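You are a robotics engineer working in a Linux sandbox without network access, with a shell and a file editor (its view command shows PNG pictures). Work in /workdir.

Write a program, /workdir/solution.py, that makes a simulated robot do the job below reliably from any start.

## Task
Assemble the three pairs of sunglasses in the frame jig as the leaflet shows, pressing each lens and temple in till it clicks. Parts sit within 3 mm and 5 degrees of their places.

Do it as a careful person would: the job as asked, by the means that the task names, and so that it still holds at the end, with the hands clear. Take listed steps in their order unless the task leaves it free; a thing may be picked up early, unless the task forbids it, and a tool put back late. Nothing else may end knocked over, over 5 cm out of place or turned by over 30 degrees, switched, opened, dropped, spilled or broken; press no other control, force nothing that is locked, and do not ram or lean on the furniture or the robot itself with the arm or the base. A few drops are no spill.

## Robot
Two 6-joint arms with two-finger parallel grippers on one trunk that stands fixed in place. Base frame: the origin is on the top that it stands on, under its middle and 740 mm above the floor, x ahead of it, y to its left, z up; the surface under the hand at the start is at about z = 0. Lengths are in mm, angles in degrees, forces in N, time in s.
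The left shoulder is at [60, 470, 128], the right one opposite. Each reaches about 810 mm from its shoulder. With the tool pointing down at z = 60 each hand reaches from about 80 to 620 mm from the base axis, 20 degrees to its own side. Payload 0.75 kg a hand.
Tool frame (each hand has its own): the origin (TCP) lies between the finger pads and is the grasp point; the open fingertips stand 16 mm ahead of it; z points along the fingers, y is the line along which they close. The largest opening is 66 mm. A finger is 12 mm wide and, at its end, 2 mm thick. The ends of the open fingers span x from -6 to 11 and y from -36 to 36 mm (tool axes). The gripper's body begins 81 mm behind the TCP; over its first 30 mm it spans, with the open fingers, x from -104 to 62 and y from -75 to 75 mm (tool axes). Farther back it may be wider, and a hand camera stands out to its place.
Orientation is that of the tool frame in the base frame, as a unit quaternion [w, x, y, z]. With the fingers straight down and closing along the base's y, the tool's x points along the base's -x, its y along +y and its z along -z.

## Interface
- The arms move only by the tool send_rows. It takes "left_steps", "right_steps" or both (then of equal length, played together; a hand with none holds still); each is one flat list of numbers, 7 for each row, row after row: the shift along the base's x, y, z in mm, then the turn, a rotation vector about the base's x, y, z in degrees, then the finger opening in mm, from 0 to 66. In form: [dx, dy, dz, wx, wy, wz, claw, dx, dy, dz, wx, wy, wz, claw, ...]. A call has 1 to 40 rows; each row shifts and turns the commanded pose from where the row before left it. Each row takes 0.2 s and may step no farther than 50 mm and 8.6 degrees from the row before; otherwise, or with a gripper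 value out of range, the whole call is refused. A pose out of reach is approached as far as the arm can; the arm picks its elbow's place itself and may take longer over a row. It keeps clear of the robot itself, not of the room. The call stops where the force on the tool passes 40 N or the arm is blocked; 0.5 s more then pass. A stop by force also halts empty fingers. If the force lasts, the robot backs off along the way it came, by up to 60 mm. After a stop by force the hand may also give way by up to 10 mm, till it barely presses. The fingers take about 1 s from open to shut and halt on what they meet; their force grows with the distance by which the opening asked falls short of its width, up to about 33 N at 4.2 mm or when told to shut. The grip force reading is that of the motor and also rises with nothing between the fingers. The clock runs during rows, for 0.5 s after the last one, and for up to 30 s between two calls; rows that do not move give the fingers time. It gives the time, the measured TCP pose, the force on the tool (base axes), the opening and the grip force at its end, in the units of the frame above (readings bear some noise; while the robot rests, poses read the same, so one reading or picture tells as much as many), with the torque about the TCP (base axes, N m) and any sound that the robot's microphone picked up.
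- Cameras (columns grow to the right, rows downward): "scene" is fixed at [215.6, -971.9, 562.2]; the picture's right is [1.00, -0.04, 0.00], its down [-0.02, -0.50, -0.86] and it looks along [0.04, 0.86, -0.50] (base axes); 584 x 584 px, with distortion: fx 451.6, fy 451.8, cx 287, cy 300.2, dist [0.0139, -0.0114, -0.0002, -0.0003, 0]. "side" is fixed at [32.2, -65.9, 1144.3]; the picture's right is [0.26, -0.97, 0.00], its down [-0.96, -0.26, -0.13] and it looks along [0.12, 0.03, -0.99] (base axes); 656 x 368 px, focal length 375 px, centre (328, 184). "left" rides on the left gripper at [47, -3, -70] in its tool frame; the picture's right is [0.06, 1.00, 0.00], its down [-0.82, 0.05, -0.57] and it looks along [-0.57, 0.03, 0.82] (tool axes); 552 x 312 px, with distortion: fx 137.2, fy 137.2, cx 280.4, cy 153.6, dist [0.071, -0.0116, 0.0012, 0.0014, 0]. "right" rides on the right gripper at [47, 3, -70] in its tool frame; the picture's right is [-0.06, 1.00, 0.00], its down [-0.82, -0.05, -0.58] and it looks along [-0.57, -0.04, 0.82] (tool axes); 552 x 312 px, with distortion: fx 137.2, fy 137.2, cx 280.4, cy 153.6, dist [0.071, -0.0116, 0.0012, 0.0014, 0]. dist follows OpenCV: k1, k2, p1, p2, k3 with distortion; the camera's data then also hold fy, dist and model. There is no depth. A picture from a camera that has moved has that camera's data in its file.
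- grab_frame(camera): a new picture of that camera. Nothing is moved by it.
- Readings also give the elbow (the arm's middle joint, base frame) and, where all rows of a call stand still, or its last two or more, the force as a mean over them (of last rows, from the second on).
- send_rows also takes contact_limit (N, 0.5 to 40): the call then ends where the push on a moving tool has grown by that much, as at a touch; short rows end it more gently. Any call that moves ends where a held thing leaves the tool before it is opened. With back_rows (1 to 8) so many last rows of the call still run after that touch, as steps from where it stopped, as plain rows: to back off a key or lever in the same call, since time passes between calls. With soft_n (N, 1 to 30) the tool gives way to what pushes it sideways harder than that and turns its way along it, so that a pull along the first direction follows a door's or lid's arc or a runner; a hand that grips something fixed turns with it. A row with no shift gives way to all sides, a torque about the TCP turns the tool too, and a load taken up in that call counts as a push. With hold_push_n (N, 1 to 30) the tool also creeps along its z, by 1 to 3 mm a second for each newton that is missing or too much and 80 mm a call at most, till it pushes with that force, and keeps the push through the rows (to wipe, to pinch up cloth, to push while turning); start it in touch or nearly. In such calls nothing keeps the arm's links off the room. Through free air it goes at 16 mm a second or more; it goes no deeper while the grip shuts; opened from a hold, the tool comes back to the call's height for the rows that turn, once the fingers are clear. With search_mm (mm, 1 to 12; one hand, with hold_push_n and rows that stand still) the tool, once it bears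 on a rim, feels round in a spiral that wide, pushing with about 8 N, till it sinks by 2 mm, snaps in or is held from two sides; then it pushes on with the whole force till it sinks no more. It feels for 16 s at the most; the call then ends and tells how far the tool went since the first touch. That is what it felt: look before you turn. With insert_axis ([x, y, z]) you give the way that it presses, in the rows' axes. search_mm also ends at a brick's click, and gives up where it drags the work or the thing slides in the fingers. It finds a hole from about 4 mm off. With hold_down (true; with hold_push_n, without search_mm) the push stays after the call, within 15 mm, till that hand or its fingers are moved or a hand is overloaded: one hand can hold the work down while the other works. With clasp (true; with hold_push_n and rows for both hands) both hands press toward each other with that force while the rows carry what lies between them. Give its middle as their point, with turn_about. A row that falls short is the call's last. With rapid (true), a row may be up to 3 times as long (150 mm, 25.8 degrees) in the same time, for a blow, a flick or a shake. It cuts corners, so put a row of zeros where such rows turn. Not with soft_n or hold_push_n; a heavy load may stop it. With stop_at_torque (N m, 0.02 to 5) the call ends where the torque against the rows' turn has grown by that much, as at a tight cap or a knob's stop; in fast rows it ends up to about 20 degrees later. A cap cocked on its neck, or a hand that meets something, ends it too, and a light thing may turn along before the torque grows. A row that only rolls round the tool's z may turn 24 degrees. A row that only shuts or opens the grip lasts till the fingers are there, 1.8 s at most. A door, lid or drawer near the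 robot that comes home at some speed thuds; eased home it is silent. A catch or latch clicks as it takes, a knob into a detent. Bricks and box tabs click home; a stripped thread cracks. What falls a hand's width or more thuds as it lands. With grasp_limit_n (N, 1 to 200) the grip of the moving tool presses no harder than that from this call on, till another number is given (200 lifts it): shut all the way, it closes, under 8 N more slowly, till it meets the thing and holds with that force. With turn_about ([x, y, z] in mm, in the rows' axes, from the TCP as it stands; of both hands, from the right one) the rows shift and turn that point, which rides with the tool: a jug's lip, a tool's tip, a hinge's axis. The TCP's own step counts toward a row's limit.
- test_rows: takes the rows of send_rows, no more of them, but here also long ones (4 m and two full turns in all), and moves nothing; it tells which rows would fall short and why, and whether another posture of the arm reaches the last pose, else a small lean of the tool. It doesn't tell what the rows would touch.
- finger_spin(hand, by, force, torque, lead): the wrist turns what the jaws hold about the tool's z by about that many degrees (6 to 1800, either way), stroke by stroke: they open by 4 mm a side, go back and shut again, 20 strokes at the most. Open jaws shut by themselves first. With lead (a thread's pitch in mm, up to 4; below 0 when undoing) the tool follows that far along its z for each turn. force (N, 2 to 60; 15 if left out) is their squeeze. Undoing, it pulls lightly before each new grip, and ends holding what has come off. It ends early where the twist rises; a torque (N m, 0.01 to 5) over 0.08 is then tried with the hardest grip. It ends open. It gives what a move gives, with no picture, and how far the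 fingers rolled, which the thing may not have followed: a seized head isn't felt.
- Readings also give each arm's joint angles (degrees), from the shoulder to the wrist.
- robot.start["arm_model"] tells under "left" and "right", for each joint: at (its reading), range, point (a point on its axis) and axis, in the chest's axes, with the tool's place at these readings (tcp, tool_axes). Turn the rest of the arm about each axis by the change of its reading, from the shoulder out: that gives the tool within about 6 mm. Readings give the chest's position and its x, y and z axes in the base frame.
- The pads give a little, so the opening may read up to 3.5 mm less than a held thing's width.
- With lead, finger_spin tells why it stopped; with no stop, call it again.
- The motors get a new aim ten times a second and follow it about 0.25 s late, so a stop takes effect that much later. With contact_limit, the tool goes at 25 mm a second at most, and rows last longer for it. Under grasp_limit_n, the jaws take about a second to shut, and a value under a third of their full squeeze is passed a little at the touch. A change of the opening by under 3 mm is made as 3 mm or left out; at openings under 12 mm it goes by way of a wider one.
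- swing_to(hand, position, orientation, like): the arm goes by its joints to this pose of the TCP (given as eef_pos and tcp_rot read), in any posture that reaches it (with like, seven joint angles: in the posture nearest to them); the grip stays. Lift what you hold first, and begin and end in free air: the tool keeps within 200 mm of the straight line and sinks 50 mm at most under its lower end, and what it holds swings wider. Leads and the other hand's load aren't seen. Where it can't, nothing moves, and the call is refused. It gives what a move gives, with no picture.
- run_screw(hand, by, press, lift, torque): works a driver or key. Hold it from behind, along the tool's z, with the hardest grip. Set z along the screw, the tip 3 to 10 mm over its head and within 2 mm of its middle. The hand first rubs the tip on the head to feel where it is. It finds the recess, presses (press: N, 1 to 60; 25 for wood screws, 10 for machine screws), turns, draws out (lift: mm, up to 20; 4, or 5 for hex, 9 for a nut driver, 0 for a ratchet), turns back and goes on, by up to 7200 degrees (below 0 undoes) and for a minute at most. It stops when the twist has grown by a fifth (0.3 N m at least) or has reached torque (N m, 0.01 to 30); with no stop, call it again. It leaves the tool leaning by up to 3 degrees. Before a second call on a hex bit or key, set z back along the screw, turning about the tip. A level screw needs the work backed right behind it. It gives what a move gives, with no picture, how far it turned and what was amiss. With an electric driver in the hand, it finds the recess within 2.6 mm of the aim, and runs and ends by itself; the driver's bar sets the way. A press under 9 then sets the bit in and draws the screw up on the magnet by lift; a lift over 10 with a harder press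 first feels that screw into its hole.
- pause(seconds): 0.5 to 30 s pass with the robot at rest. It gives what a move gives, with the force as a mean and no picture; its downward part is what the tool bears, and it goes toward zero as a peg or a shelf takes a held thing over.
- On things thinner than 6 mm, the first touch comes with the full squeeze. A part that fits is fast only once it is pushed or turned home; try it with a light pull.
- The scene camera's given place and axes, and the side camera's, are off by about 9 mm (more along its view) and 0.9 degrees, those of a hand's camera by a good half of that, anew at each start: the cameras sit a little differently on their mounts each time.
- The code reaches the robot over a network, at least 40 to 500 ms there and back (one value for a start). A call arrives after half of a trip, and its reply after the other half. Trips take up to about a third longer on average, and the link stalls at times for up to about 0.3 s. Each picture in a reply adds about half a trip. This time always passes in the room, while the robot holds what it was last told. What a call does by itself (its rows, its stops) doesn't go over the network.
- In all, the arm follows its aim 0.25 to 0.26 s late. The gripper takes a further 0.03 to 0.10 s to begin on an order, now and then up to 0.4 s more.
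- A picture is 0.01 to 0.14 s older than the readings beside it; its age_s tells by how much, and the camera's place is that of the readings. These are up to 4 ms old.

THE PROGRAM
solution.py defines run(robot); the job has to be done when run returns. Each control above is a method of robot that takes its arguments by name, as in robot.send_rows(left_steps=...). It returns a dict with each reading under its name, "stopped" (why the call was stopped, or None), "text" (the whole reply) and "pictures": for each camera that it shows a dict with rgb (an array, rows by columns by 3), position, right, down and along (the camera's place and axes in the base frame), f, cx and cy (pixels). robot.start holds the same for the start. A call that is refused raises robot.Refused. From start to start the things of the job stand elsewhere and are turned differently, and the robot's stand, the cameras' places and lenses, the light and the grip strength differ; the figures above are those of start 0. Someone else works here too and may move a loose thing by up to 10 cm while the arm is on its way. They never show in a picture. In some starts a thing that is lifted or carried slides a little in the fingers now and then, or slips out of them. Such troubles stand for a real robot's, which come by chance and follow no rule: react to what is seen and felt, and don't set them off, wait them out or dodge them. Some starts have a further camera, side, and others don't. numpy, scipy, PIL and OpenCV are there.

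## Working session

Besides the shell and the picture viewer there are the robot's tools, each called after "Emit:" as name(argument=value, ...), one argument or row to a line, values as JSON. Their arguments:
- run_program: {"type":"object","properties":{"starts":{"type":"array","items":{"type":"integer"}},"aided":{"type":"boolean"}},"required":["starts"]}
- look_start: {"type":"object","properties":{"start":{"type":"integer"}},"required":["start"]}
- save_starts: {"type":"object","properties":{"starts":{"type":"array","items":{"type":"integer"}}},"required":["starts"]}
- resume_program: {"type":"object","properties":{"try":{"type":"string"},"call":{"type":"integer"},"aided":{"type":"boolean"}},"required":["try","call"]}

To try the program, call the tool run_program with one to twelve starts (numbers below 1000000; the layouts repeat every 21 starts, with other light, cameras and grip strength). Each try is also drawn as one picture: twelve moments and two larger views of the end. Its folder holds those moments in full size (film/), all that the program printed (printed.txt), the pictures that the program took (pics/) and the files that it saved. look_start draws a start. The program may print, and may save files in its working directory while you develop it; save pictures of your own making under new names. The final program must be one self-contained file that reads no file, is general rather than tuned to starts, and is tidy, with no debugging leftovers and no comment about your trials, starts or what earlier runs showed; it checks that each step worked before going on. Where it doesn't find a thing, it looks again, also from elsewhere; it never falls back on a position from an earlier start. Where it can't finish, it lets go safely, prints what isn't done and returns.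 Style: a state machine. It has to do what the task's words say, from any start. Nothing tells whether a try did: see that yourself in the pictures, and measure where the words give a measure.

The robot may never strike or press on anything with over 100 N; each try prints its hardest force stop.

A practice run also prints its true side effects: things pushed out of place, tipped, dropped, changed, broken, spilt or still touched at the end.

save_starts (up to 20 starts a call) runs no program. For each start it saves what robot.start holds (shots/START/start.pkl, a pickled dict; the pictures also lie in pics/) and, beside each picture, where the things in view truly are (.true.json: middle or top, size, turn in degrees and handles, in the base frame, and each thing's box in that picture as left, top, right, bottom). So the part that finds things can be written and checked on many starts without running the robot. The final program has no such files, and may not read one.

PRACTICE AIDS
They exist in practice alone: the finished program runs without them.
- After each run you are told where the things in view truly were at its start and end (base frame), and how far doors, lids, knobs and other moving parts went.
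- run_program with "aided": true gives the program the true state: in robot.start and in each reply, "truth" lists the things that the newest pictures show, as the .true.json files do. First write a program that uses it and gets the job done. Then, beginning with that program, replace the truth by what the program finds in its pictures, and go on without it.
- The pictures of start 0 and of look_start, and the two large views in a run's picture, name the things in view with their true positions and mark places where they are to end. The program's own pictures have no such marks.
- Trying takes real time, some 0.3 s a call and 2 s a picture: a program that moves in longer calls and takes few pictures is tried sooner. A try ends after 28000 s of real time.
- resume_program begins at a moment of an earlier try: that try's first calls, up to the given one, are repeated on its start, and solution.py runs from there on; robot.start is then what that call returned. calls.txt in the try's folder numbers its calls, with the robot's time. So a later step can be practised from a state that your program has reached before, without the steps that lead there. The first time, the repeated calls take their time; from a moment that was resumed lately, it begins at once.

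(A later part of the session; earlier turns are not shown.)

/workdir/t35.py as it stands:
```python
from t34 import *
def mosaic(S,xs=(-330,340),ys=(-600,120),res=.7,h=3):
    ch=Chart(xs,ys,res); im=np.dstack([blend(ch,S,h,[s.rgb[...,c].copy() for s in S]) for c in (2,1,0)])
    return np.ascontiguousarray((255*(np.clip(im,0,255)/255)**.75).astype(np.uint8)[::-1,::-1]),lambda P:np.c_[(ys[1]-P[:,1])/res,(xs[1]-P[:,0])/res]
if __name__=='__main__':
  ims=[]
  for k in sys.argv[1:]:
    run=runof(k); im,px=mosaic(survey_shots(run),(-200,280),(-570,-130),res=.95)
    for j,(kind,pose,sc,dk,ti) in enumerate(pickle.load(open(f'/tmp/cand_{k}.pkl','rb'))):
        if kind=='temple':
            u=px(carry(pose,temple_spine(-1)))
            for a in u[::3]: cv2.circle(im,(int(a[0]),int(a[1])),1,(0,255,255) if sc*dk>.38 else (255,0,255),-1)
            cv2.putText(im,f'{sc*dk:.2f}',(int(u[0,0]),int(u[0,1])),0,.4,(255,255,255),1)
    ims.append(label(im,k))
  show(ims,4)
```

```bash
cd /workdir && cat src/h_handling.py src/i_planning.py
```

```text
# ---------------------------------------------------------------- looking closely

def survey(room, arm, swing):
    """Pictures of the arm's side of the workplace from above."""
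    shots, arm.claw = [], OPEN
    for k, y in enumerate((40, 180, 320) if arm.sign > 0 else (-80, -210, -340, -470)):
        for x in (-110, 110)[::(-1) ** k]:
            q = first_reached(arm, [viewpoint((x, y, 0), 280, -arm.sign * (90 - swing), tilt) for tilt in range(0, 50, 10)])
            if q is not None:
                room.go(arm, q)
                shots.append(arm.look())
    return shots


def sights(room, arm, points, distance, count):
    """Joints for some free views of points, from directions well apart."""
    middle, floor, gauge = points.mean(0), room.relief(), room.gauge(arm)
    along = heading(np.linalg.svd((points - middle)[:, :2], full_matrices=False)[2][0])
    camera, options = arm.foresee(np.eye(4)), []
    for yaw, tilt, farther in itertools.product((90, 60, 120, -90, -60, -120), (-25, 0, 20, 38, 52), (1, 1.35)):
        tool = viewpoint(middle, distance * farther, along + yaw, tilt)
        q = arm.joints(tool)
        if q is None:
            continue
        camera.pose = tool @ arm.camera
        rays = points + np.linspace(0.12, 0.9, 10)[:, None, None] * (camera.pose[:3, 3] - points)
        shown = np.mean(camera.shows(points) & (rays[..., 2] > floor(rays)).all(0))
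        if shown > 0.5 and gauge(arm.body(q)).min() > 16:
            options.append((q, unit(camera.pose[:3, 3] - middle), 3 * shown - 2 * farther))
    chosen = []
    while options and len(chosen) < count:
        last = chosen[-1][0] if chosen else arm.q
        worth = [value - effort(last, q) / 300 + 2 * min([norm(way - other[1]) for other in chosen] + [0.8 if chosen else 0.5 * way[2]])
                 for q, way, value in options]
        chosen.append(options.pop(int(np.argmax(worth))))
    return [q for q, _, _ in chosen]


def close_ups(room, arm, points, distance, count):
    shots = []
    for q in sights(room, arm, points, distance, count):
        room.go(arm, q)
        shots.append(arm.look())
    return shots


def measure_load(arm):
    """Measures anew how a part sits between the fingers; tells how well it was seen."""
    shot = arm.look()
    found = fit_part(arm.load, [shot], shot.tool @ inverse(arm.grip), information(2, 2, 2, 4, 4, 4), (6, 4, 2, 1, 0.7))
    print('   in hand', shot.n, found.score, found.count, arm.opening, difference(inverse(shot.tool) @ found.pose, inverse(arm.grip)))  # dev
    arm.grip, arm.load.pose = inverse(found.pose) @ shot.tool, found.pose
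    return shot, found.score


def registered(shot, front, load):
    """The picture with its pose set right by the seated front that it shows."""
    found = fit_part(front, without([shot], [load], 2), front.pose, information(1.5, 1.5, 1.2, 0.4, 0.4, 0.4))
    print('   front', shot.n, found.score, found.count, difference(found.pose, front.pose))  # dev
    if found.score < 0.4:
        raise Setback("the front is not seen in its seat")
    shot = copy.copy(shot)
    shot.pose = front.pose @ inverse(found.pose) @ shot.pose
    return shot


def measure_plug(arm, front):
    """Measures with both cameras where a held temple's plug stands over a front."""
    temple = arm.load
    temple.pose = arm.pose @ inverse(arm.grip)
    shots = [registered(each.look(), front, temple) for each in (arm, arm.other)]
    stem = Model(temple.model.pieces[2:])
    found = fit(lambda at, reach: [group for shot in shots for group in stem.observe(shot, at, reach)],
                temple.pose, information(1.5, 1.5, 1.5, 1.5, 1.5, 3), (4, 2.5, 1.5, 1, 0.7))
    print('   plug', found.score, found.count, difference(found.pose, temple.pose))  # dev
    arm.grip, temple.pose = inverse(found.pose) @ arm.pose, found.pose
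# ---------------------------------------------------------------- planning how to take a part and where to put it

PADS = np.array([PAD_MIDDLE, 0, FINGERTIP])
WORKING_FACE = -1


def pinch(point, yaw, tilt):
    """Tool pose with the lowest corners of the fingertips level with a point, and the pads beside it."""
    rise = 5 * abs(np.sin(np.radians(tilt)))
    return shift(*point) @ shift(z=rise) @ rz(yaw) @ DOWN @ ry(-tilt) @ shift(*-PADS)


def temple_grip(side, face, height, slant, depth=1.8):
    """Tool pose in a temple's frame: across its width from one face, pointing by the slant towards its plug."""
    below, point, above = [[np.interp(height + step, TEMPLE[:, 2], TEMPLE[:, k]) for k in range(3)] for step in (-4, 0, 4)]
    bend = heading(np.subtract(above, below)[::-2])
    return shift(*np.multiply(point, (1, -side, 1))) @ ry(bend) @ rz(-90 * face) @ ry(-90) @ pinch((0, 0, -depth), 0, -slant)


class Grip:
    """A way to take a part. Both tool poses are in the part's frame: as the part is taken, and as it is then held."""

    def __init__(self, held, width, spare, cost, taking=None):
        self.held, self.width, self.opening, self.cost = held, width, width + spare, cost
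        self.taking = held if taking is None else taking


def rolled(pose, held, lean):
    """A grip on a lying temple with the fingers level, or leaning; the temple rolls into line as they shut."""
    tool = pose @ held
    axis, pads = unit(np.cross(tool[:3, 1], pose[:3, 1])), carry(tool, PADS)
    roll = lean - np.degrees(np.arctan(tool[2, 1] / np.cross(axis, tool[:3, 1])[2]))
    return inverse(pose) @ nudged(shift(*pads), np.r_[0, 0, 0, roll * axis]) @ shift(*-pads) @ tool


def grips(part, working):
    """Ways to take a part, the better ones first. A working grip on a temple suits plugging it in."""
    found = []
    if part.kind == "temple":
        choices = [(35, 29, 42), (30, 23, 36), (0,)] if working else [(55, 75, 35, 95, 20, 115, 132), (0, 22, -22, 42, -42), (0, 11, -11, 20, -20)]
        for (i, height), (j, slant), (_, lean) in itertools.product(*map(enumerate, choices)):
            held = temple_grip(part.side, part.face, height, slant)
            width, cost = 2 * np.interp(height, *TEMPLE[:, 2:4].T) - 1.3, 0.4 * (i + j) + abs(lean) / 4
            found += [Grip(held, width, spare, cost + 1.5 * (spare < 12), rolled(part.pose, held, lean)) for spare in (16, 9)]
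    else:
        pinches = [((-1.2, 0, -1), 0, 34.2, 0)]
        if part.kind == "front":
            walls = [(point + [0, EYE_CENTRE], heading(way)) for point, way in zip(eye_ring(3.3), eye_ring(1) - eye_ring(0))]
            pinches = [((-0.4, eye * EYE_CENTRE, 0), 0, 46.0, 0) for eye in (1, -1)]
            pinches += [((x, eye * y, 0), eye * normal, 6.0, 3) for (x, y), normal in walls[:28:2] if 22 < y < 52 for eye in (1, -1)]
        for (point, normal, width, cost), yaw, tilt, spare in itertools.product(pinches, (90, -90), (0, 12, -12, 24, -24, 34, -34), (12, 7)):
            found.append(Grip(pinch(point, normal + yaw, tilt), width, spare, cost + abs(tilt) / 15 + 0.3 * (tilt < 0) + 1.5 * (spare < 12)))
    return sorted(found, key=lambda grip: grip.cost)


def backed(tool, distance):
    """The tool drawn up by a distance, keeping the middle between its fingers."""
    across = tool[:3, 1]
    return shift(*distance * unit([0, 0, 1] - across[2] * across)) @ tool


def access(arm, tool, grip, gauge, loose=()):
    """How the hand fares on its way down to a pose: a cost, infinite if it cannot get there, and loose parts in its way."""
    poses = [backed(tool, distance) for distance in (2.5, 12, 30)]
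    joints = [arm.joints(pose) for pose in [tool, *poses]]
    if any(q is None for q in joints):
        return np.inf, []
    tips = np.concatenate([carry(pose, finger_skin(grip.opening)) for pose in poses]
                          + [carry(poses[0], finger_skin(opening)) for opening in ((grip.opening + grip.width) / 2, grip.width)])
    bulk = np.concatenate([arm.bulk(q) for q in joints[1::2]])
    clearance = min(gauge(tips).min(), gauge(bulk).min() - 9)
    if clearance < 0.3:
        return np.inf, []
    gaps = [min(cKDTree(tips - [0, 0, 2]).query(part.points)[0].min() - PART_RADIUS, cKDTree(bulk).query(part.points)[0].min() - 14)
            if norm(part.middle - tool[:3, 3]) < 220 else FAR for part in loose]
    strained = np.maximum(14 - np.minimum(joints[0] - JOINT_LOW, JOINT_HIGH - joints[0]), 0).sum() / 7
    cost = strained + 1.5 * max(2.4 - clearance, 0) + sum(max(3 - gap, 0) + 6 * (gap < 0.7) for gap in gaps)
    return cost, [part for part, gap in zip(loose, gaps) if gap < 0.7]


def lying_over(points, parts, reach, rise):
    """The parts that come within reach of some points as seen from above, and there lie higher by more than a rise."""
    gaps = [part.points[:, None] - points for part in parts]
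    return [part for part, gap in zip(parts, gaps) if np.any(norm(gap[..., :2]) < reach)
            and np.median(gap[..., 2][norm(gap[..., :2]) < reach]) > rise]


class Move:
    """A way to take a part: by which arm and grip, what for, and which parts have to go first."""

    def __init__(self, part, arm, grip, purpose, blockers):
        self.part, self.arm, self.grip, self.purpose, self.blockers = part, arm, grip, purpose, blockers


def best_move(room, part, purpose, goal=None, host=None):
    """The cheapest way to take a part in order to "assemble" it at a goal, to "turn over" or to "set aside"; or None."""
    others, best, least = [other for other in room.loose if other is not part], None, np.inf
    weighing = lying_over(part.points, others, 6, 1.2)
    if goal is not None:
        weighing += lying_over(carry(goal, part.spine), others, 13, -FAR)
    ground = min(carry(part.pose, np.concatenate(part.model.pieces))[:, 2].min(), 0) - 1.5
    arms = room.arms[1:] if part.kind == "temple" and purpose == "assemble" else room.arms
    gauges = [room.gauge(arm, [*room.loose, arm.other, host], ground) for arm in arms]
    for grip, (arm, gauge) in itertools.product(grips(part, purpose != "set aside"), zip(arms, gauges)):
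        cost, blockers = grip.cost, weighing
        for tool in [part.pose @ grip.taking] + ([] if goal is None else [goal @ grip.held]):
            if cost < least:
                more, beside = access(arm, tool, grip, gauge, others)
                cost, blockers = cost + more, blockers + beside
        if cost < least:
            best, least = Move(part, arm, grip, purpose, blockers), cost
            best.cost = cost  # dev
    return best


def first_move(room, move):
    """The move itself if nothing is in its way, or else one that sets aside what is."""
    waiting = [move.part]
    while True:
        clearing = (best_move(room, part, "set aside") for part in move.blockers if part not in waiting)
        before = next(filter(None, clearing), None)
        if before is None:
            return move
        move = before
        waiting.append(move.part)


def way_up(room, arm):
    """Poses by which a load comes free: straight up, or if something overhangs it, up a little and then out."""
    gauge, start = room.gauge(arm, [*room.loose, arm.other], -FAR), arm.pose
    for length, height, angle in itertools.product((0, 30, 60), (30, 20, 10), range(0, 360, 30)):
        slide = shift(*length * rz(angle)[:3, 0])
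        poses = [raised(start, height), slide @ raised(start, height), slide @ raised(start, 45)]
        joints = [arm.joints(pose) for pose in [poses[0], *between(*poses[:2], 4), poses[2]]]
        gaps = [0 if q is None else gauge(arm.body(q)).min() for q in joints]
        if min(gaps) > 2 and gaps[-1] > (12 if length else 6):
            return poses if length else [raised(start, 30)]
    return [raised(start, 30)]


def free_place(room, arm):
    """A bare place on the mat where the arm can lay its load, and where it can be taken for the assembly."""
    part, right = copy.copy(arm.load), room.arms[1]
    rest = lying(part.side, -np.sign(arm.grip[1, 2])) if part.kind == "temple" else np.eye(4)
    taker, own = arm if part.kind == "front" else right, Grip(arm.grip, arm.opening, 10, 0)
    lowest = carry(rest, np.r_[np.concatenate(part.model.pieces), carry(arm.grip, finger_skin(own.opening))])[:, 2].min()
    beside, gauges = room.gauge(arm, [arm.other], -FAR), {each: room.gauge(each, [each.other]) for each in room.arms}
    places = []
    for x, y, yaw in itertools.product(range(-240, 150, 20), range(-500, 400, 25), range(0, 360, 30)):
        pose = shift(x, y, -lowest) @ rz(yaw) @ rest
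        points = carry(pose, part.spine[::3])
        room_around = beside(points).min() if (points[:, 1] > WORKPLACE[1][0] + 15).all() else 0
        if room_around > 12:
            places.append((norm(np.array([x + 150, y - 150 * taker.sign])) / 100 - min(room_around, 28) / 4, pose))
    best = np.inf, None
    for cost, pose in sorted(places, key=lambda place: place[0]):
        if cost > best[0]:
            break
        part.pose = pose
        cost += access(arm, pose @ arm.grip, own, gauges[arm])[0]
        if part.kind == "temple" and cost < best[0]:
            grip = grips(part, True)[0]
            cost += access(taker, pose @ grip.taking, grip, gauges[taker])[0]
        if cost < best[0]:
            best = cost, pose
    if best[1] is None:
        raise Setback("there is no room to lay a part down")
    return best[1]


def meeting(room, giver):
    """Where the other arm can take over an upright temple from its other face: the temple's pose and that grip."""
    temple, taker, options = giver.load, giver.other, []
    grip = temple_grip(temple.side, np.sign(giver.grip[1, 2]), carry(giver.grip, PADS)[2] + 42, 30, 5)
    gauges = [room.gauge(arm, [arm.other]) for arm in (giver, taker)]
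    for x, y, z, yaw in itertools.product(range(-200, 1, 50), (-60, 0, 60), range(50, 260, 50), range(0, 360, 20)):
        pose = shift(x, y, z) @ rz(yaw)
        joints = [giver.joints(pose @ giver.grip), taker.joints(pose @ grip), taker.joints(pose @ grip @ shift(z=-50))]
        if all(q is not None for q in joints):
            ease = min(np.minimum(q - JOINT_LOW, JOINT_HIGH - q).min() for q in joints)
            options.append((min(ease, 22) - (z + x) / 25, pose, joints))
    for _, pose, joints in sorted(options, key=lambda option: -option[0]):
        if min(gauge(arm.body(q)).min() for gauge, arm, q in zip(gauges, (giver, taker), joints)) > 25:
            return pose, grip
    raise Setback("there is no room to hand a temple over")


def watch_point(room, arm, point):
    """Joints with which the arm's camera looks at a point over the jig along the row of stations."""
    gauge = room.gauge(arm)
    for distance, tilt, yaw in itertools.product((120, 145, 175), (55, 45), (-15, -30, 0, -45, 15, -60)):
        q = arm.joints(viewpoint(point, distance, yaw, tilt))
        if q is not None and gauge(arm.body(q)).min() > 14:
            return q
    raise Setback("there is no room to watch the socket")
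```

```bash
cd /workdir && cat src/j_job.py
```

```text
# ---------------------------------------------------------------- the job, as a state machine

PLACES = ([("front", colour, 0) for colour in STATIONS]
          + [(kind, colour, side) for kind in ("lens", "temple") for side in (1, -1) for colour in STATIONS])
FRAME_REDNESS = {"red": 1.7, "brown": 0.98, "black": 0.57}
REDNESS = {"front": FRAME_REDNESS, "temple": FRAME_REDNESS, "lens": {"red": 0.52, "brown": 1.15, "black": 0.24}}
LIKELY, SURE = {"front": 0.3, "lens": 0.25, "temple": 0.33}, {"front": 0.5, "lens": 0.3, "temple": 0.5}
MOST_TRIES, MOST_SETBACKS = 8, 45


def name(place):
    kind, colour, side = place
    return f"the {colour} pair's {['', 'left ', 'right '][side]}{kind}"


def station(colour):
    return shift(STATIONS[colour], 0, JIG_TOP)


def identify(parts, places):
    """Gives the places of one kind to the parts whose colour and hand suit them best."""
    misfit = np.array([[abs(part.redness - REDNESS[kind][colour]) for kind, colour, _ in places] for part in parts])
    merit = np.array([[side * part.leftness + part.quality for *_, side in places] for part in parts])
    owners = {}
    for row, column in zip(*linear_sum_assignment(np.reshape(5 * misfit - merit, (len(parts), len(places))))):
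        part, (_, colour, side) = parts[row], places[column]
        if misfit[row, column] < 0.4:
            owners[places[column]], part.colour = part, colour
            if side == -part.side:
                part.pose = twin(part).pose
                part.set_side(side)
    return owners


class Job:
    """Each state is a method that does one step, checks it, and returns the next state."""

    def __init__(self, robot):
        self.robot, self.room = robot, Room([Arm(robot, "left"), Arm(robot, "right")])
        self.filled, self.tries = {}, dict.fromkeys(PLACES, 0)
        self.uncalibrated, self.searches, self.setbacks = list(self.room.arms), 0, 0
        self.place = self.part = self.move = None

    def run(self, state):
        while state is not None:
            print(state.__name__.upper(), 't', self.robot.t, 'cpu', time.process_time())  # dev
            try:
                state = state()
            except (Setback, self.robot.Refused) as setback:
                print('SETBACK', setback, traceback.format_exc().split('\n')[-6:-4])  # dev
                self.setbacks += 1
                state = self.recover if self.setbacks < MOST_SETBACKS else self.finish

    # ------------------------------------------------------------ getting to know the workplace

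    def prepare(self):
        """Raises both hands and calibrates each arm on the jig."""
        room = self.room
        for arm in room.arms:
            arm.anchor()
            if arm.pose[2, 3] < 200:
                arm.travel([arm.reach(raised(arm.pose, 200 - arm.pose[2, 3]))])
        while self.uncalibrated:
            arm = self.uncalibrated[0]
            room.park(arm.other)
            calibrate(room, arm)
            self.uncalibrated.pop(0)
            if self.uncalibrated:
                arm.other.mount = arm.mount
        return self.search

    def search(self):
        """Looks over the whole workplace, each time from other directions, for the parts that are still missing."""
        room, shots = self.room, []
        self.searches += 1
        for arm in room.arms[::-1]:
            room.park(arm.other)
            shots += survey(room, arm, (70, 0, 35, -35)[self.searches % 4])
        print('survey', [shot.n for shot in shots])  # dev
        room.fixtures.update(find_fixtures(shots))
        shots, floor = screened(shots, room.fixtures), room.relief()
        if not room.parts and "tray" in room.fixtures:
            room.parts = [Part("lens", room.fixtures["tray"][0] @ shift(x + 1, y, POST_TOP), int(np.sign(y))) for x, y, _ in POSTS]
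        for kind, side in (("front", -1), ("lens", 1), ("lens", -1), ("temple", -1), ("temple", -1)):
            have = [part for part in room.parts if part.kind == kind and part.colour != "none" and (kind != "lens" or part.side == side)]
            lacking = (6 if kind == "temple" else 3) - len(have)
            if lacking > 0:
                found = spot(Part(kind, None, side), without(shots, room.parts), floor)
                room.parts += [part for part in found[:lacking] if part.quality > LIKELY[kind] and overlap(part, room.parts) < 0.8]
                print('   spotted', kind, [(round(part.quality, 2), *part.middle.round().tolist()) for part in found[:lacking + 1]])  # dev
        return self.choose

    def inspect(self):
        """Looks at a part from close by and from several sides; looks around if it is not where it was."""
        room, part = self.room, self.part
        part.looks += 1
        arm = room.arms[0 if part.middle[1] > (20 if part.kind == "front" else 120) else 1]
        room.park(arm.other)
        arm.claw = OPEN
        shots = close_ups(room, arm, part.points, *{"front": (130, 3), "lens": (115, 2), "temple": (115, 4)}[part.kind])
        others = [other for other in room.parts if other is not part and (other.known or other.quality > SURE[other.kind])]
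        shots, floor, before = without(screened(shots, room.fixtures), others), room.relief(), part.points
        part.quality = 0
        if shots:
            examine(part, shots, floor)
        print('   inspect', part, [shot.n for shot in shots], part.quality, part.middle, 'moved', norm(part.points - before).max())  # dev
        if shots and part.quality < SURE[part.kind] + 0.1:
            area = [(middle - 170, middle + 170) for middle in part.middle[:2]]
            rivals = [found for found in spot(part, shots, floor, area, 4) if overlap(found, others) < 0.8]
            if rivals and rivals[0].quality > part.quality + 0.05:
                part.pose, part.quality = rivals[0].pose, rivals[0].quality
                print('   instead', part.quality, part.middle)  # dev
        settled = norm(part.middle - before.mean(0)) < 25
        if part.quality > (SURE if part.looks < 2 else LIKELY)[part.kind] and (settled or part.looks > 2):
            part.known, part.redness = True, redness(part, shots)
            part.leftness += leftness(part, shots) if part.kind == "temple" else part.side
            print('   known', part.redness, part.leftness, part.face)  # dev
        elif part.quality < LIKELY[part.kind] - 0.08 or part.looks > 2:
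            room.parts.remove(part)
        return self.choose

    # ------------------------------------------------------------ deciding

    def goal(self, place):
        """Where a part is brought before it is pressed home, and the front that takes it."""
        kind, colour, side = place
        if kind == "front":
            return station(colour), None
        front = self.filled["front", colour, 0]
        return front.pose @ (shift(0, side * EYE_CENTRE, RIM_TOP) if kind == "lens" else shift(*SOCKET_MOUTH * [1, side, 1])), front

    def open_places(self):
        """The places of the leaflet's current step that are still to be filled."""
        places = [place for place in PLACES if place not in self.filled and self.tries[place] < MOST_TRIES
                  and (place[0] == "front" or ("front", place[1], 0) in self.filled)]
        return [place for place in places if place[0] == places[0][0]]

    def choose(self):
        """Picks the next thing to do."""
        snapshot(self.robot, self)  # dev
        room = self.room
        self.place, self.move = None, None
        unknown = [part for part in room.loose if not part.known]
        if unknown:
            self.part = max(unknown, key=lambda part: (part.kind == "front", part.kind == "lens", part.quality))
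            return self.inspect
        places = self.open_places()
        if not places:
            return self.finish
        kind = places[0][0]
        parts = [part for part in room.loose if part.kind == kind]
        for part in parts:
            part.colour = "none"
        owners = identify(parts, [place for place in PLACES if place[0] == kind and place not in self.filled])
        for place, part in owners.items():
            if kind == "front" and place in places and is_seated(part.pose, station(place[1])):
                return self.fill(place, part)
        if kind == "front":
            places.sort(key=lambda place: len(lying_over(carry(station(place[1]), front_spine()),
                                                         [part for part in room.loose if part is not owners.get(place)], 13, -FAR)))
        elif kind == "temple":
            places.sort(key=lambda place: place not in owners or owners[place].face == WORKING_FACE)
        self.place = places[0]
        if self.place not in owners:
            self.tries[self.place] += 2
            return self.search
        self.part = owners[self.place]
        return self.plan

    def plan(self):
        """Finds a grip for the chosen part; if there is none, or others are in the way, something is set aside first."""
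        room, part = self.room, self.part
        if part.kind == "temple" and part.face != WORKING_FACE:
            move = best_move(room, part, "turn over")
        else:
            move = best_move(room, part, "assemble", *self.goal(self.place))
        move = move or best_move(room, part, "set aside")
        self.tries[self.place] += 1
        if move is None:
            part.known = False
            raise Setback(f"{name(self.place)} cannot be gripped")
        self.move = first_move(room, move)
        print('   for', name(self.place), ':', self.move.purpose, self.move.part, self.move.part.middle, self.move.arm.side, 'cost', self.move.cost, 'open', self.move.grip.opening, self.move.grip.held[:3, 3], self.move.grip.held[:3, 2], [str(b) for b in self.move.blockers])  # dev
        return self.pick

    def fill(self, place, part):
        self.filled[place], part.done, part.known = part, True, True
        print('DONE', name(place))  # dev
        return self.choose

    # ------------------------------------------------------------ taking and laying down

    def pick(self):
        """Looks at the part once more from right above, takes it, and lifts it."""
        room, move = self.room, self.move
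        part, arm, grip = move.part, move.arm, move.grip
        room.park(arm.other)
        arm.claw = grip.opening
        room.go(arm, backed(part.pose @ grip.taking, 28))
        shots = without(screened([arm.look()], room.fixtures), [other for other in room.parts if other is not part])
        found = fit_part(part, shots, part.pose, information(1.5, 1.5, 1, 1, 1, 1))
        print('   hover', shots[0].n, found.score, found.count, difference(found.pose, part.pose))  # dev
        if found.score < 0.5 and part.looks < 3:
            part.known = False
            raise Setback(f"a {part.kind} is no longer where it was")
        part.pose, part.known, part.looks = found.pose, False, 0
        tool = part.pose @ grip.taking
        arm.descend(backed(tool, 9), PADS, 1.5)
        tips = carry(tool, finger_skin(grip.opening))
        if (tips[:, 2] - room.relief()(tips)).min() < 2.5:
            arm.glide(tool, 4, np.array([0, 0, -2.5]))
        else:
            arm.glide(backed(tool, 5), 4)
            arm.sink(PADS, carry(tool, PADS))
        print('   down', carry(arm.pose, PADS) - carry(tool, PADS), (tips[:, 2] - room.relief()(tips)).min())  # dev
        arm.set_claw(0, 7)
        print('   shut', arm.opening)  # dev
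        if abs(arm.opening - grip.width) > 2.3:
            self.let_go(arm, grip.opening)
            raise Setback(f"the fingers did not get hold of a {part.kind}")
        arm.load, arm.grip = part, grip.held @ inverse(tool) @ arm.pose
        for pose in way_up(room, arm):
            arm.glide(pose, 8)
        self.check_load(arm)
        return {"set aside": self.set_down, "turn over": self.hand_over}.get(
            move.purpose, {"front": self.seat, "lens": self.lay_in, "temple": self.plug_in}[part.kind])

    @staticmethod
    def check_load(arm):
        if arm.opening < EMPTY:
            raise Setback(f"a {arm.load.kind} has slipped from the fingers")
        return measure_load(arm)[0]

    @staticmethod
    def let_go(arm, opening, retreat=None):
        """Opens the fingers where they are and draws them away, upwards unless a shift of the tool is given."""
        arm.relax()
        if arm.load is not None:
            arm.load.pose, arm.load = arm.pose @ inverse(arm.grip), None
        arm.set_claw(opening, 4)
        arm.glide(backed(arm.pose, 28) if retreat is None else arm.pose @ retreat, 8)

    def set_down(self):
        """Lays the held part on a bare place of the mat."""
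        room = self.room
        arm = next(arm for arm in room.arms if arm.load is not None)
        part, pose = arm.load, free_place(room, arm)
        print('   place', pose[:3, 3], heading(pose[:3, 2]))  # dev
        room.go(arm, raised(pose @ arm.grip, 30))
        self.check_load(arm)
        arm.glide(raised(pose @ arm.grip, 8))
        arm.glide(pose @ arm.grip, 4, np.array([0, 0, -1.5]))
        self.let_go(arm, arm.opening + 10)
        part.pose = pose
        return self.choose

    def hand_over(self):
        """Turns a temple over by passing it, upright, to the other hand."""
        room, giver = self.room, self.move.arm
        temple, taker = giver.load, giver.other
        pose, grip = meeting(room, giver)
        print('   meeting', pose[:3, 3], heading(pose[:3, 0]))  # dev
        room.go(giver, pose @ giver.grip)
        self.check_load(giver)
        tool, taker.claw = temple.pose @ grip, 36
        room.go(taker, tool @ shift(z=-50))
        taker.look()  # dev
        taker.glide(tool)
        taker.look()  # dev
        taker.set_claw(0, 7)
        print('   taken', taker.opening, difference(taker.pose, tool))  # dev
        if not EMPTY < taker.opening < 9:
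            self.let_go(taker, 36, shift(z=-50))
            raise Setback("the other hand did not get hold of the temple")
        taker.load, taker.grip = temple, inverse(temple.pose) @ taker.pose
        self.let_go(giver, 26, shift(z=-45))
        room.park(giver)
        return self.set_down

    # ------------------------------------------------------------ assembling

    def seat(self):
        """Lowers a front into its station; whether it sits there is seen when it is inspected next."""
        room, arm = self.room, self.move.arm
        front, goal = arm.load, station(arm.load.colour)
        room.go(arm, raised(goal @ arm.grip, 30))
        shot, = without([self.check_load(arm)], room.parts, 2)
        jig = fit(lambda at, reach: JIG.observe(shot, at, reach), np.eye(4), information(1.5, 1.5, 1.5, 0.3, 0.3, 0.3), (2, 1, 0.7))
        print('   jig', jig.score, jig.count, difference(jig.pose, np.eye(4)))  # dev
        tool, middle = jig.pose @ goal @ arm.grip, inverse(arm.grip)[:3, 3]
        arm.descend(raised(tool, 14), middle)
        miss = arm.sink(middle, carry(raised(tool, 8), middle))
        arm.glide(tool, 3, np.array([0, 0, -4.0]))
        print('   seat', miss, difference(arm.pose @ inverse(arm.grip), jig.pose @ goal))  # dev
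        self.let_go(arm, arm.opening + 10)
        front.pose = goal
        return self.choose

    def lay_in(self):
        """Lays a lens on the rim of its eye."""
        room, arm = self.room, self.move.arm
        lens, (goal, front) = arm.load, self.goal(self.place)
        room.go(arm, raised(goal @ arm.grip, 30))
        shot = self.check_load(arm)
        goal = shot.pose @ inverse(registered(shot, front, lens).pose) @ goal
        tool, middle = goal @ arm.grip, inverse(arm.grip)[:3, 3]
        tool = raised(tool, max(goal[2, 3] - carry(tool, finger_skin(arm.opening))[:, 2].min(), 0))
        arm.clicked = False
        arm.descend(raised(tool, 8), middle)
        miss = arm.sink(middle, carry(raised(tool, 0.5), middle))
        print('   laid', miss, difference(arm.pose @ inverse(arm.grip), goal))  # dev
        self.let_go(arm, arm.opening + 8)
        lens.pose = raised(goal, -1)
        return self.press

    def press(self):
        """Presses the middle of a lens with the shut fingers till it clicks."""
        arm, lens = self.move.arm, self.move.part
        arm.look()  # dev
        tilt = np.degrees(np.arcsin(arm.pose[2, 0]))
        tool = pinch(carry(lens.pose, (-1, 0, LENS_THICKNESS)), heading(-arm.pose[:3, 0]), -tilt)
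        tool = shift(*5 * np.sign(tilt) * tool[:3, 0] * [1, 1, 0] * (abs(tilt) > 5)) @ tool
        arm.set_claw(0, 5)
        arm.descend(raised(tool, 6), PADS, 2.5)
        arm.glide(raised(tool, -2), 3)
        for force in arm.pressing(4):
            print('   F', force, carry(arm.pose, PADS) - lens.pose[:3, 3], arm.reply[arm.side + '_force'], arm.clicked)  # dev
        arm.relax()
        arm.glide(raised(arm.pose, 30), 8)
        if not arm.clicked:
            raise Setback("the lens did not click")
        lens.pose = raised(lens.pose, -3)
        return self.fill(self.place, lens)

    def plug_in(self):
        """Steers a temple's plug into its socket under both cameras' eyes and pushes it till it clicks."""
        room, arm = self.room, self.move.arm
        temple, (mouth, front) = arm.load, self.goal(self.place)
        room.go(arm, raised(mouth @ arm.grip, 30))
        self.check_load(arm)
        arm.other.claw = OPEN
        room.go(arm.other, watch_point(room, arm.other, mouth[:3, 3] + [0, 0, 5]))
        arm.clicked = False
        for _ in range(5):
            if self.find_socket(arm, mouth, front) and self.push_home(arm, mouth):
                break
            arm.glide(raised(arm.pose, 9), 3)
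            arm.glide(raised(mouth @ arm.grip, 28))
            self.check_load(arm)
        else:
            raise Setback("the temple did not click")
        self.let_go(arm, 20, shift(z=-40))
        temple.pose = raised(mouth, -PLUG_LENGTH)
        return self.fill(self.place, temple)

    @staticmethod
    def find_socket(arm, mouth, front):
        """Brings the plug to the socket's mouth; tells whether it got there."""
        tip = inverse(arm.grip)[:3, 3]
        arm.descend(raised(mouth @ arm.grip, 12), tip)
        arm.sink(tip, mouth[:3, 3] + [0, 0, 6.5])
        measure_plug(arm, front)
        tip, miss = inverse(arm.grip)[:3, 3], difference(mouth, arm.load.pose)
        print('   over', miss)  # dev
        if norm(miss[:2]) > 2.2 or norm(miss[3:5]) > 2.5 or abs(miss[5]) > 4:
            return False
        miss = arm.sink(tip, mouth[:3, 3] + [0, 0, 1.2])
        print('   mouth', miss)  # dev
        if norm(miss[:2]) > 0.8:
            return False
        for _ in range(4):
            miss = mouth[:3, 3] - carry(arm.pose, tip)
            if miss[2] < 2:
                arm.inch(tip, np.r_[miss[:2] * (miss[2] < -0.3), -1.5], (1, 1, 0.6), False)
        return True

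    @staticmethod
    def push_home(arm, mouth):
        """Pushes lightly till the plug has sunk in, and only then hard; tells whether it clicked."""
        for force in arm.pressing(3):
            depth = mouth[2, 3] - (arm.pose @ inverse(arm.grip))[2, 3]
            print('   F', force, difference(arm.pose @ inverse(arm.grip), mouth), arm.reply[arm.side + '_force'], arm.opening, arm.clicked)  # dev
            if force >= 6 and depth < 3.3:
                break
        arm.relax()
        return arm.clicked

    # ------------------------------------------------------------ setbacks and the end

    def recover(self):
        """Gets clear, notes what has been dropped, and lays down what is still held."""
        if self.uncalibrated:
            return self.prepare
        room = self.room
        for arm in room.arms:
            arm.set_claw(arm.claw)
            if arm.load is not None and arm.opening < EMPTY:
                part, arm.load = arm.load, None
                part.pose = fallen(part, arm.pose @ inverse(arm.grip), room.relief())
            if room.gauge(arm)(arm.body(arm.q)).min() < 10:
                arm.glide(raised(arm.pose, 20), 8)
        holders = [arm for arm in room.arms if arm.load is not None]
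        if holders:
            room.park(holders[0].other)
            return self.set_down
        return self.choose if self.searches else self.search

    def finish(self):
        """Takes the hands away and tells what is not done."""
        for arm in self.room.arms:
            try:
                self.room.park(arm)
            except (Setback, self.robot.Refused):
                print(f"The {arm.side} hand could not be taken away.")
        missing = [name(place) for place in PLACES if place not in self.filled]
        print("Not done: " + ", ".join(missing) + "." if missing else "All three pairs are assembled.")


def is_seated(pose, goal):
    miss = difference(pose, goal)
    print('   seated?', miss) if norm(miss[:2]) < 10 else None  # dev
    return norm(miss[:2]) < 2.5 and miss[2] < 1.8 and norm(miss[3:]) < 2.5


def fallen(part, pose, floor):
    """A guess at where a part lies that has fallen from a pose."""
    middle = carry(pose, part.spine).mean(0)
    rest = rz(heading(pose[:3, 2])) @ lying(part.side, WORKING_FACE) if part.kind == "temple" else rz(heading(pose[:3, 0]))
    return shift(*middle[:2], floor(middle)) @ rest


def run(robot):
    job = Job(robot)
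    job.run(job.prepare)
```

```bash
cd /workdir; echo ------; cat harness.py p_run.py lib.py ed.py mk.py hook.py
```

```text
------
"""dev only: logging wrapper; exec'd after the sources"""
import pickle,time,os,builtins,traceback
np.set_printoptions(precision=2,suppress=True,linewidth=200)
cv2.setNumThreads(1)
LOG=[]; _dev=open('dev.txt','w',buffering=1); _spy=[None]
def print(*a,**k): builtins.print(f'[{_spy[0].n if _spy[0] else 0}]',*[round(float(x),2) if isinstance(x,float) else x for x in a],**k,file=_dev)
class Spy:
    def __init__(s,robot,n=0): s.r=robot; s.start=robot.start; s.Refused=robot.Refused; s.n=n; s.truth=robot.start.get('truth'); s.t=robot.start.get('t',0); _spy[0]=s
    def __getattr__(s,k):
        f=getattr(s.r,k)
        def g(**kw):
            r=f(**kw); s.n+=1; s.t=r.get('t',s.t)
            if r.get('truth'): s.truth=r['truth']
            if k!='grab_frame': LOG.append(dict(kind=k,n=s.n,kw=kw,r={a:b for a,b in r.items() if a!='pictures'}))
            extra=[l for l in r.get('text','').split('\n') if l and not l.startswith(('t:','left_','right_','chest','stops so far','left joints','right joints'))]
            if k!='grab_frame' and (r.get('stopped') or extra): print(f'   >> t={s.t}','|'.join(extra)[:170])
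            return r
        return g
_look=Arm.look
def pack(s):
    d=dict(s.__dict__); d['rgb']=d['rgb'].astype(np.uint8); return d
def look(self,*a,**k):
    shot=_look(self,*a,**k); shot.n=self.robot.n
    pickle.dump(dict(side=self.side,shot=pack(shot),truth=self.robot.truth),open(f'shot_{shot.n}.pkl','wb')); return shot
Arm.look=look
def dump():
    pickle.dump(LOG,open('log.pkl','wb')); print('cpu',time.process_time(),'t',_spy[0].t)
import glob
def snapshot(robot,obj):
    n=LOG[-1]['n'] if LOG else robot.n; a=obj.room.arms
    pickle.dump(dict(n=n,obj=to_plain(obj)),open(f'snap_{n}.pkl','wb'))
    builtins.print(n,robot.t,*a[0].reply['left_eef_pos'],*a[1].reply['right_eef_pos'],file=open('snaps.txt','a'))
def find_snap(robot):
    k=os.getcwd().split('_')[-1]; best=None
    for f in sorted(glob.glob(f'/workdir/runs/*_{k}/snaps.txt')):
        for l in open(f):
            v=list(map(float,l.split())); d=abs(v[1]-robot.start['t'])/3+norm(np.array(v[2:])-(list(robot.start['left_eef_pos'])+list(robot.start['right_eef_pos'])))
            if best is None or d<=best[0]: best=d,f.replace('snaps.txt',f'snap_{int(v[0])}.pkl')
    return best
def run(robot):
  robot=Spy(robot)
  try:
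    if robot.start.get('t',0)<1: job=Job(robot); state=job.prepare
    else:
        d,f=find_snap(robot); s=pickle.load(open(f,'rb')); robot.n=s['n']; job=from_plain(s['obj'],robot); print('resume',f,d); state=job.choose
        for p in job.room.parts: p.set_side(p.side)
        for a in job.room.arms: a.note(robot.start)
    if os.path.exists('/workdir/hook.py'): exec(open('/workdir/hook.py').read(),globals(),dict(job=job,robot=robot))
    job.run(state)
    builtins.print('filled',len(job.filled),'setbacks',job.setbacks,'t',robot.t)
  except Exception: print(traceback.format_exc()); builtins.print('CRASH')
  finally: dump()
import os,glob,pickle,time
os.environ.setdefault('OMP_NUM_THREADS','1'); os.environ.setdefault('OPENBLAS_NUM_THREADS','1')
_here=os.environ.get('SRC','/workdir/src')
for _f in sorted(glob.glob(_here+'/*.py')): exec(compile(open(_f).read(),_f,'exec'))
np.set_printoptions(precision=2,suppress=True,linewidth=200)
cv2.setNumThreads(1)
def load(run): return pickle.load(open(glob.glob(f'/workdir/runs/{run}/log.pkl')[0],'rb'))
def draw(shot,items,s=3,crop=None,gamma=0.8):
    """items: (pieces,pose) or points"""
    im=cv2.resize((255*(shot.rgb[...,::-1]/255)**gamma).astype(np.uint8),None,fx=s,fy=s,interpolation=cv2.INTER_CUBIC)
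    C=[(0,255,255),(255,0,255),(255,255,0),(0,128,255),(255,255,255)]; allp=[]
    for k,it in enumerate(items):
        P=silhouette(shot,it[0],it[1],2.0)[0] if isinstance(it,tuple) else np.reshape(it,(-1,3))
        uv=(shot.pixels(P)+0.5)*s-0.5; allp.append(uv)
        for u in uv:
            if np.abs(u).max()<1e4: cv2.circle(im,(int(u[0]*16),int(u[1]*16)),12,C[k%5],-1,cv2.LINE_AA,4)
    if crop:
        c=np.median(allp[0],0) if crop[0]<0 else None; w,h=abs(crop[0])*s,crop[1]*s
        if c is None: c=(allp[0].min(0)+allp[0].max(0))/2
        im=cv2.getRectSubPix(im,(int(w),int(h)),(float(np.round(c[0])),float(np.round(c[1]))))
    return im
from util import sheet,plot
def unpack(d):
    s=Shot.__new__(Shot); s.surface=None; s.__dict__.update(d); s.rgb=s.rgb.astype(np.float32); return s
def shots(run):
    out=[]
    for e in load(run):
        if e['kind']=='shot': s=unpack(e['shot']); s.side=e['side']; s.truth=e['truth']; s.n=e['n']; out.append(s)
    return out
def ortho(shot,T,xs,ys,res=.15,gamma=.8,grid=10):
    """view of plane z=0 of frame T; x to the right, y up"""
    X,Y=np.meshgrid(np.arange(*xs,res),np.arange(ys[1],ys[0],-res)); P=carry(T,np.dstack([X,Y,0*X]))
    im=cv2.remap(shot.rgb,shot.pixels(P).astype(np.float32),None,cv2.INTER_CUBIC)
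    im=np.ascontiguousarray((255*(np.clip(im[...,::-1],0,255)/255)**gamma).astype(np.uint8))
    if grid:
        for x in np.arange(np.ceil(xs[0]/grid)*grid,xs[1],grid):
            for y in np.arange(np.ceil(ys[0]/grid)*grid,ys[1],grid):
                cv2.circle(im,(int((x-xs[0])/res),int((ys[1]-y)/res)),3 if x==0 or y==0 else 1,(0,255,255),-1)
    return im
def mounts(run): e=load(run)[-1]; return dict(left=e['mounts'][0],right=e['mounts'][1]),e['T']
class Spy: pass
exec(open('/workdir/p_plain.py').read())
import traceback
def snap(run,k=-1):
    f=sorted(glob.glob(f'/workdir/runs/{run}/snap_*.pkl'),key=lambda f:int(f.split('_')[-1][:-4]))[k]
    return from_plain(pickle.load(open(f,'rb'))['obj'],None)

def shot_at(run,n):
    d=pickle.load(open(glob.glob(f'/workdir/runs/{run}/shot_{n}.pkl')[0],'rb')); s=unpack(d['shot']); s.side=d['side']; s.truth=d['truth']; return s
def shot_ids(run): return sorted(int(f.split('_')[-1][:-4]) for f in glob.glob(f'/workdir/runs/{run}/shot_*.pkl'))
def label(im,t): return cv2.putText(np.ascontiguousarray(im),str(t),(5,22),0,.7,(0,255,255),2)
def show(ims,cols=2,out='v/a.png'):
    if os.path.exists(out): os.remove(out)
    sheet(ims,out,cols,1,False)
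def pic(s,k=1.4,g=.75): return cv2.resize((255*(s.rgb[...,::-1]/255)**g).astype(np.uint8),None,fx=k,fy=k,interpolation=cv2.INTER_CUBIC)
def sub(f,old,new,cnt=1):
    f='/workdir/src/'+f; s=open(f).read(); assert old in s,(f,old); open(f,'w').write(s.replace(old,new,cnt))
def between(f,a,b,new):
    f='/workdir/src/'+f; s=open(f).read(); i=s.index(a); j=s.index(b,i) if b else len(s); open(f,'w').write(s[:i]+new+s[j:])
"""mk.py: dev build of solution.py; 'final' = sources only, dev lines stripped"""
import sys,glob,re
src='\n\n'.join(open(f).read() for f in sorted(glob.glob('/workdir/src/*.py')))
if sys.argv[1:]==['final']:
    src=''.join(l for l in src.splitlines(True) if not l.rstrip().endswith('# dev')); src=re.sub(r'\n{4,}','\n\n\n',src)
else:
    for f in ['harness.py','p_plain.py']+(sys.argv[1:] or ['p_run.py']): src+='\n\n'+open('/workdir/'+f).read()
compile(src,'solution.py','exec'); open('/workdir/solution.py','w').write(src)
globals()['MOST_SETBACKS']=5
```

```bash
cd /workdir && grep -E "inspect|instead|known|spotted|survey" runs/035_start0/dev.txt | cut -c1-170 | head -60; cat t40.py t41.py; ls runs | tail -40 | tr '\n' ' '
```

```text
[66] survey [38, 40, 42, 44, 46, 48, 50, 52, 56, 58, 60, 62, 64, 66]
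[66]    spotted front [(0.77, -9.0, -46.0, 19.0), (0.73, -101.0, 318.0, 11.0), (0.64, -37.0, 75.0, 20.0), (0.29, -105.0, 291.0, 26.0)]
[66]    spotted temple [(1.02, 225.0, -321.0, 2.0), (1.01, -92.0, -462.0, 3.0), (0.87, -161.0, -152.0, 4.0), (0.74, 140.0, -375.0, 2.0), (0.73, -253.0, -274.0, 2.0), (0.6
[74]    inspect None front -1 [70, 72, 74] 0.68 [ -9.56 -47.54  19.1 ] moved 1.6
[74]    known 0.91 -1.0 1
[82]    inspect None front -1 [78, 80, 82] 0.83 [-101.99  317.21   11.69] moved 1.82
[82]    known 0.55 -1.0 1
[88]    inspect None front -1 [84, 86, 88] 0.74 [-37.33  75.44  21.55] moved 2.64
[88]    known 1.73 -1.0 -1
[94]    inspect None lens -1 [92, 94] 0.55 [ -77.58 -237.69   25.27] moved 1.67
[94]    known 1.15 -1.0 1
[98]    inspect None lens 1 [96, 98] 0.43 [ -77.87 -164.     25.7 ] moved 2.81
[98]    known 1.12 1.0 1
[102]    inspect None lens -1 [100, 102] 0.42 [  -1.76 -237.47   25.75] moved 2.72
[102]    known 0.47 -1.0 1
[106]    inspect None lens 1 [104, 106] 0.61 [  -1.6  -163.97   25.51] moved 2.58
[106]    known 0.43 1.0 1
[110]    inspect None lens -1 [108, 110] 0.1 [  80.37 -229.17   22.36] moved 10.58
[110]    instead 0.52 [  41.05 -119.42   15.9 ]
[114]    inspect None lens -1 [112, 114] 0.11 [  42.12 -112.95    5.97] moved 14.65
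[114]    instead 0.47 [  77.05 -165.9    24.06]
[118]    inspect None lens -1 [116, 118] 0.08 [  83.08 -189.51   17.91] moved 27.87
[118]    instead 0.22 [ 90.88 -94.64  16.61]
[122]    inspect None lens 1 [120, 122] 0.14 [  69.41 -158.77   28.84] moved 15.65
[122]    instead 0.23 [ 94.06 -90.49  17.63]
[126]    inspect None lens 1 [124, 126] 0.06 [ 82.4  -83.62   9.4 ] moved 19.37
[126]    instead 0.41 [-49.98  54.6   20.89]
[130]    inspect None lens 1 [128, 130] 0.26 [-66.87  66.43  24.68] moved 22.96
[130]    instead 0.41 [-110.49  134.56   12.29]
[130]    known 0.5 1.0 1
[138]    inspect None temple -1 [132, 134, 136, 138] 0.94 [ 225.37 -321.35    3.45] moved 2.28
[138]    known 1.1 0.07 -1
[146]    inspect None temple -1 [140, 142, 144, 146] 0.83 [ -91.48 -462.75    4.14] moved 2.98
[146]    known 1.77 0.09 -1
[154]    inspect None temple -1 [148, 150, 152, 154] 0.86 [-162.94 -153.23    3.95] moved 5.0
[154]    known 1.05 -0.14 -1
[162]    inspect None temple -1 [156, 158, 160, 162] 0.87 [ 139.76 -376.2     4.21] moved 2.61
[162]    known 1.87 -0.12 1
[170]    inspect None temple -1 [164, 166, 168, 170] 0.82 [-250.9  -273.03    3.04] moved 4.81
[170]    known 0.58 0.04 -1
[178]    inspect None temple -1 [172, 174, 176, 178] 0.92 [ 158.59 -458.89    4.68] moved 3.18
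[178]    known 0.59 -0.1 -1
[200]    inspect brown front -1 [196, 198, 200] 0.82 [-198.93  -75.      3.06] moved 1.47
[200]    known 1.04 -2.0 1
[249]    inspect red front -1 [245, 247, 249] 0.77 [79.52  0.14 15.15] moved 1.62
[249]    known 1.79 -2.0 -1
[277]    inspect brown front -1 [273, 275, 277] 0.65 [-0.25 -0.98 14.08] moved 2.87
[277]    known 0.95 -3.0 -1
[301]    inspect brown front -1 [297, 299, 301] 0.66 [-0.23  0.04 15.43] moved 1.41
[301]    known 0.95 -4.0 -1
[333]    inspect black front -1 [329, 331, 333] 0.7 [-80.74   0.23  14.84] moved 1.67
[333]    known 0.56 -2.0 -1
[354]    inspect red lens 1 [352, 354] 0.03 [-106.48  119.37    4.43] moved 17.78
[354]    instead 0.38 [ 52.73 160.77  23.94]
[358]    inspect red lens 1 [356, 358] 0.04 [ 52.65 172.06  21.95] moved 17.71
[358]    instead 0.47 [-77.54 109.93  13.52]
[364]    inspect red lens 1 [362, 364] 0.07 [-75.2  107.86  25.18] moved 17.1
[364]    instead 0.4 [-197.4   231.6    31.88]
[364]    known 0.33 2.0 1
[442]    inspect black lens 1 [440, 442] 0.0 [-193.65  228.04    9.48] moved 25.92
from t34 import *
ims=[]
for k in sys.argv[1:]:
    run=runof(k); room=snap(run,0); txt=open(f'runs/{run}/dev.txt').read()
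    for n in re.search(r'tray \[(.*)\]',txt)[1].split(','):
        s=shot_at(run,int(n)); ims.append(label(draw(s,[carry(room.fixtures['tray'][0],POSTS+[0,0,24])],2,(250,150)),k))
show(ims,4)
D=sum([pickle.load(open(f,'rb')) for f in glob.glob('/tmp/t38_*.pkl')],[])
for c in ('green','grey','orange'): print(c,[ (d['tint'][0].round().astype(int).tolist(),d['tint'][1].round().astype(int).tolist()) for d in D if d['name'].startswith(c+' left')][:5])
from t35 import *
D=sum([pickle.load(open(f,'rb')) for f in glob.glob('/tmp/t38_*.pkl')],[])
ims=[]
for a in sys.argv[1:]:
    k,nm=a.split(':'); run=runof(k); room=snap(run,0); R=room.arms[1]; T=truth(run)
    t=[t for n,t in T.items() if n.startswith(nm.replace('_',' ')) and 'lens' not in n][0]; c=carry(R.mount,t['centre'])
    S=[shot_at(run,n) for n in shot_ids(run) if n>19]; S=sorted([s for s in S if s.shows(c[None])[0]],key=lambda s:norm(s.pose[:3,3]-c))[:2]
    P=[d['pose'] for d in D if d['k']==k and d['name']==t['name']]; kind='front' if 'front' in t['name'] else 'temple'
    print(a,c.round(),P[0][:3,2] if P else None)
    for s in S: ims.append(label(draw(s,[carry(P[0],Part(kind).spine[::3]) if P else c[None]],2,(240,150)),a))
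show(ims,4)
016_start15 017_start15 018_start15 019_start15 020_start15 021_start15 022_start15 023_start15 024_start15 025_start15 026_start15 027_start15 028_start15 029_start15 030_start15 031_start15 032_start15 033_start0 033_start1 033_start10 033_start2 033_start3 033_start4 033_start5 033_start6 033_start7 033_start8 033_start9 034_start11 034_start12 034_start13 034_start14 034_start15 034_start16 034_start17 034_start18 034_start19 034_start20 035_start0 035_start15 
```

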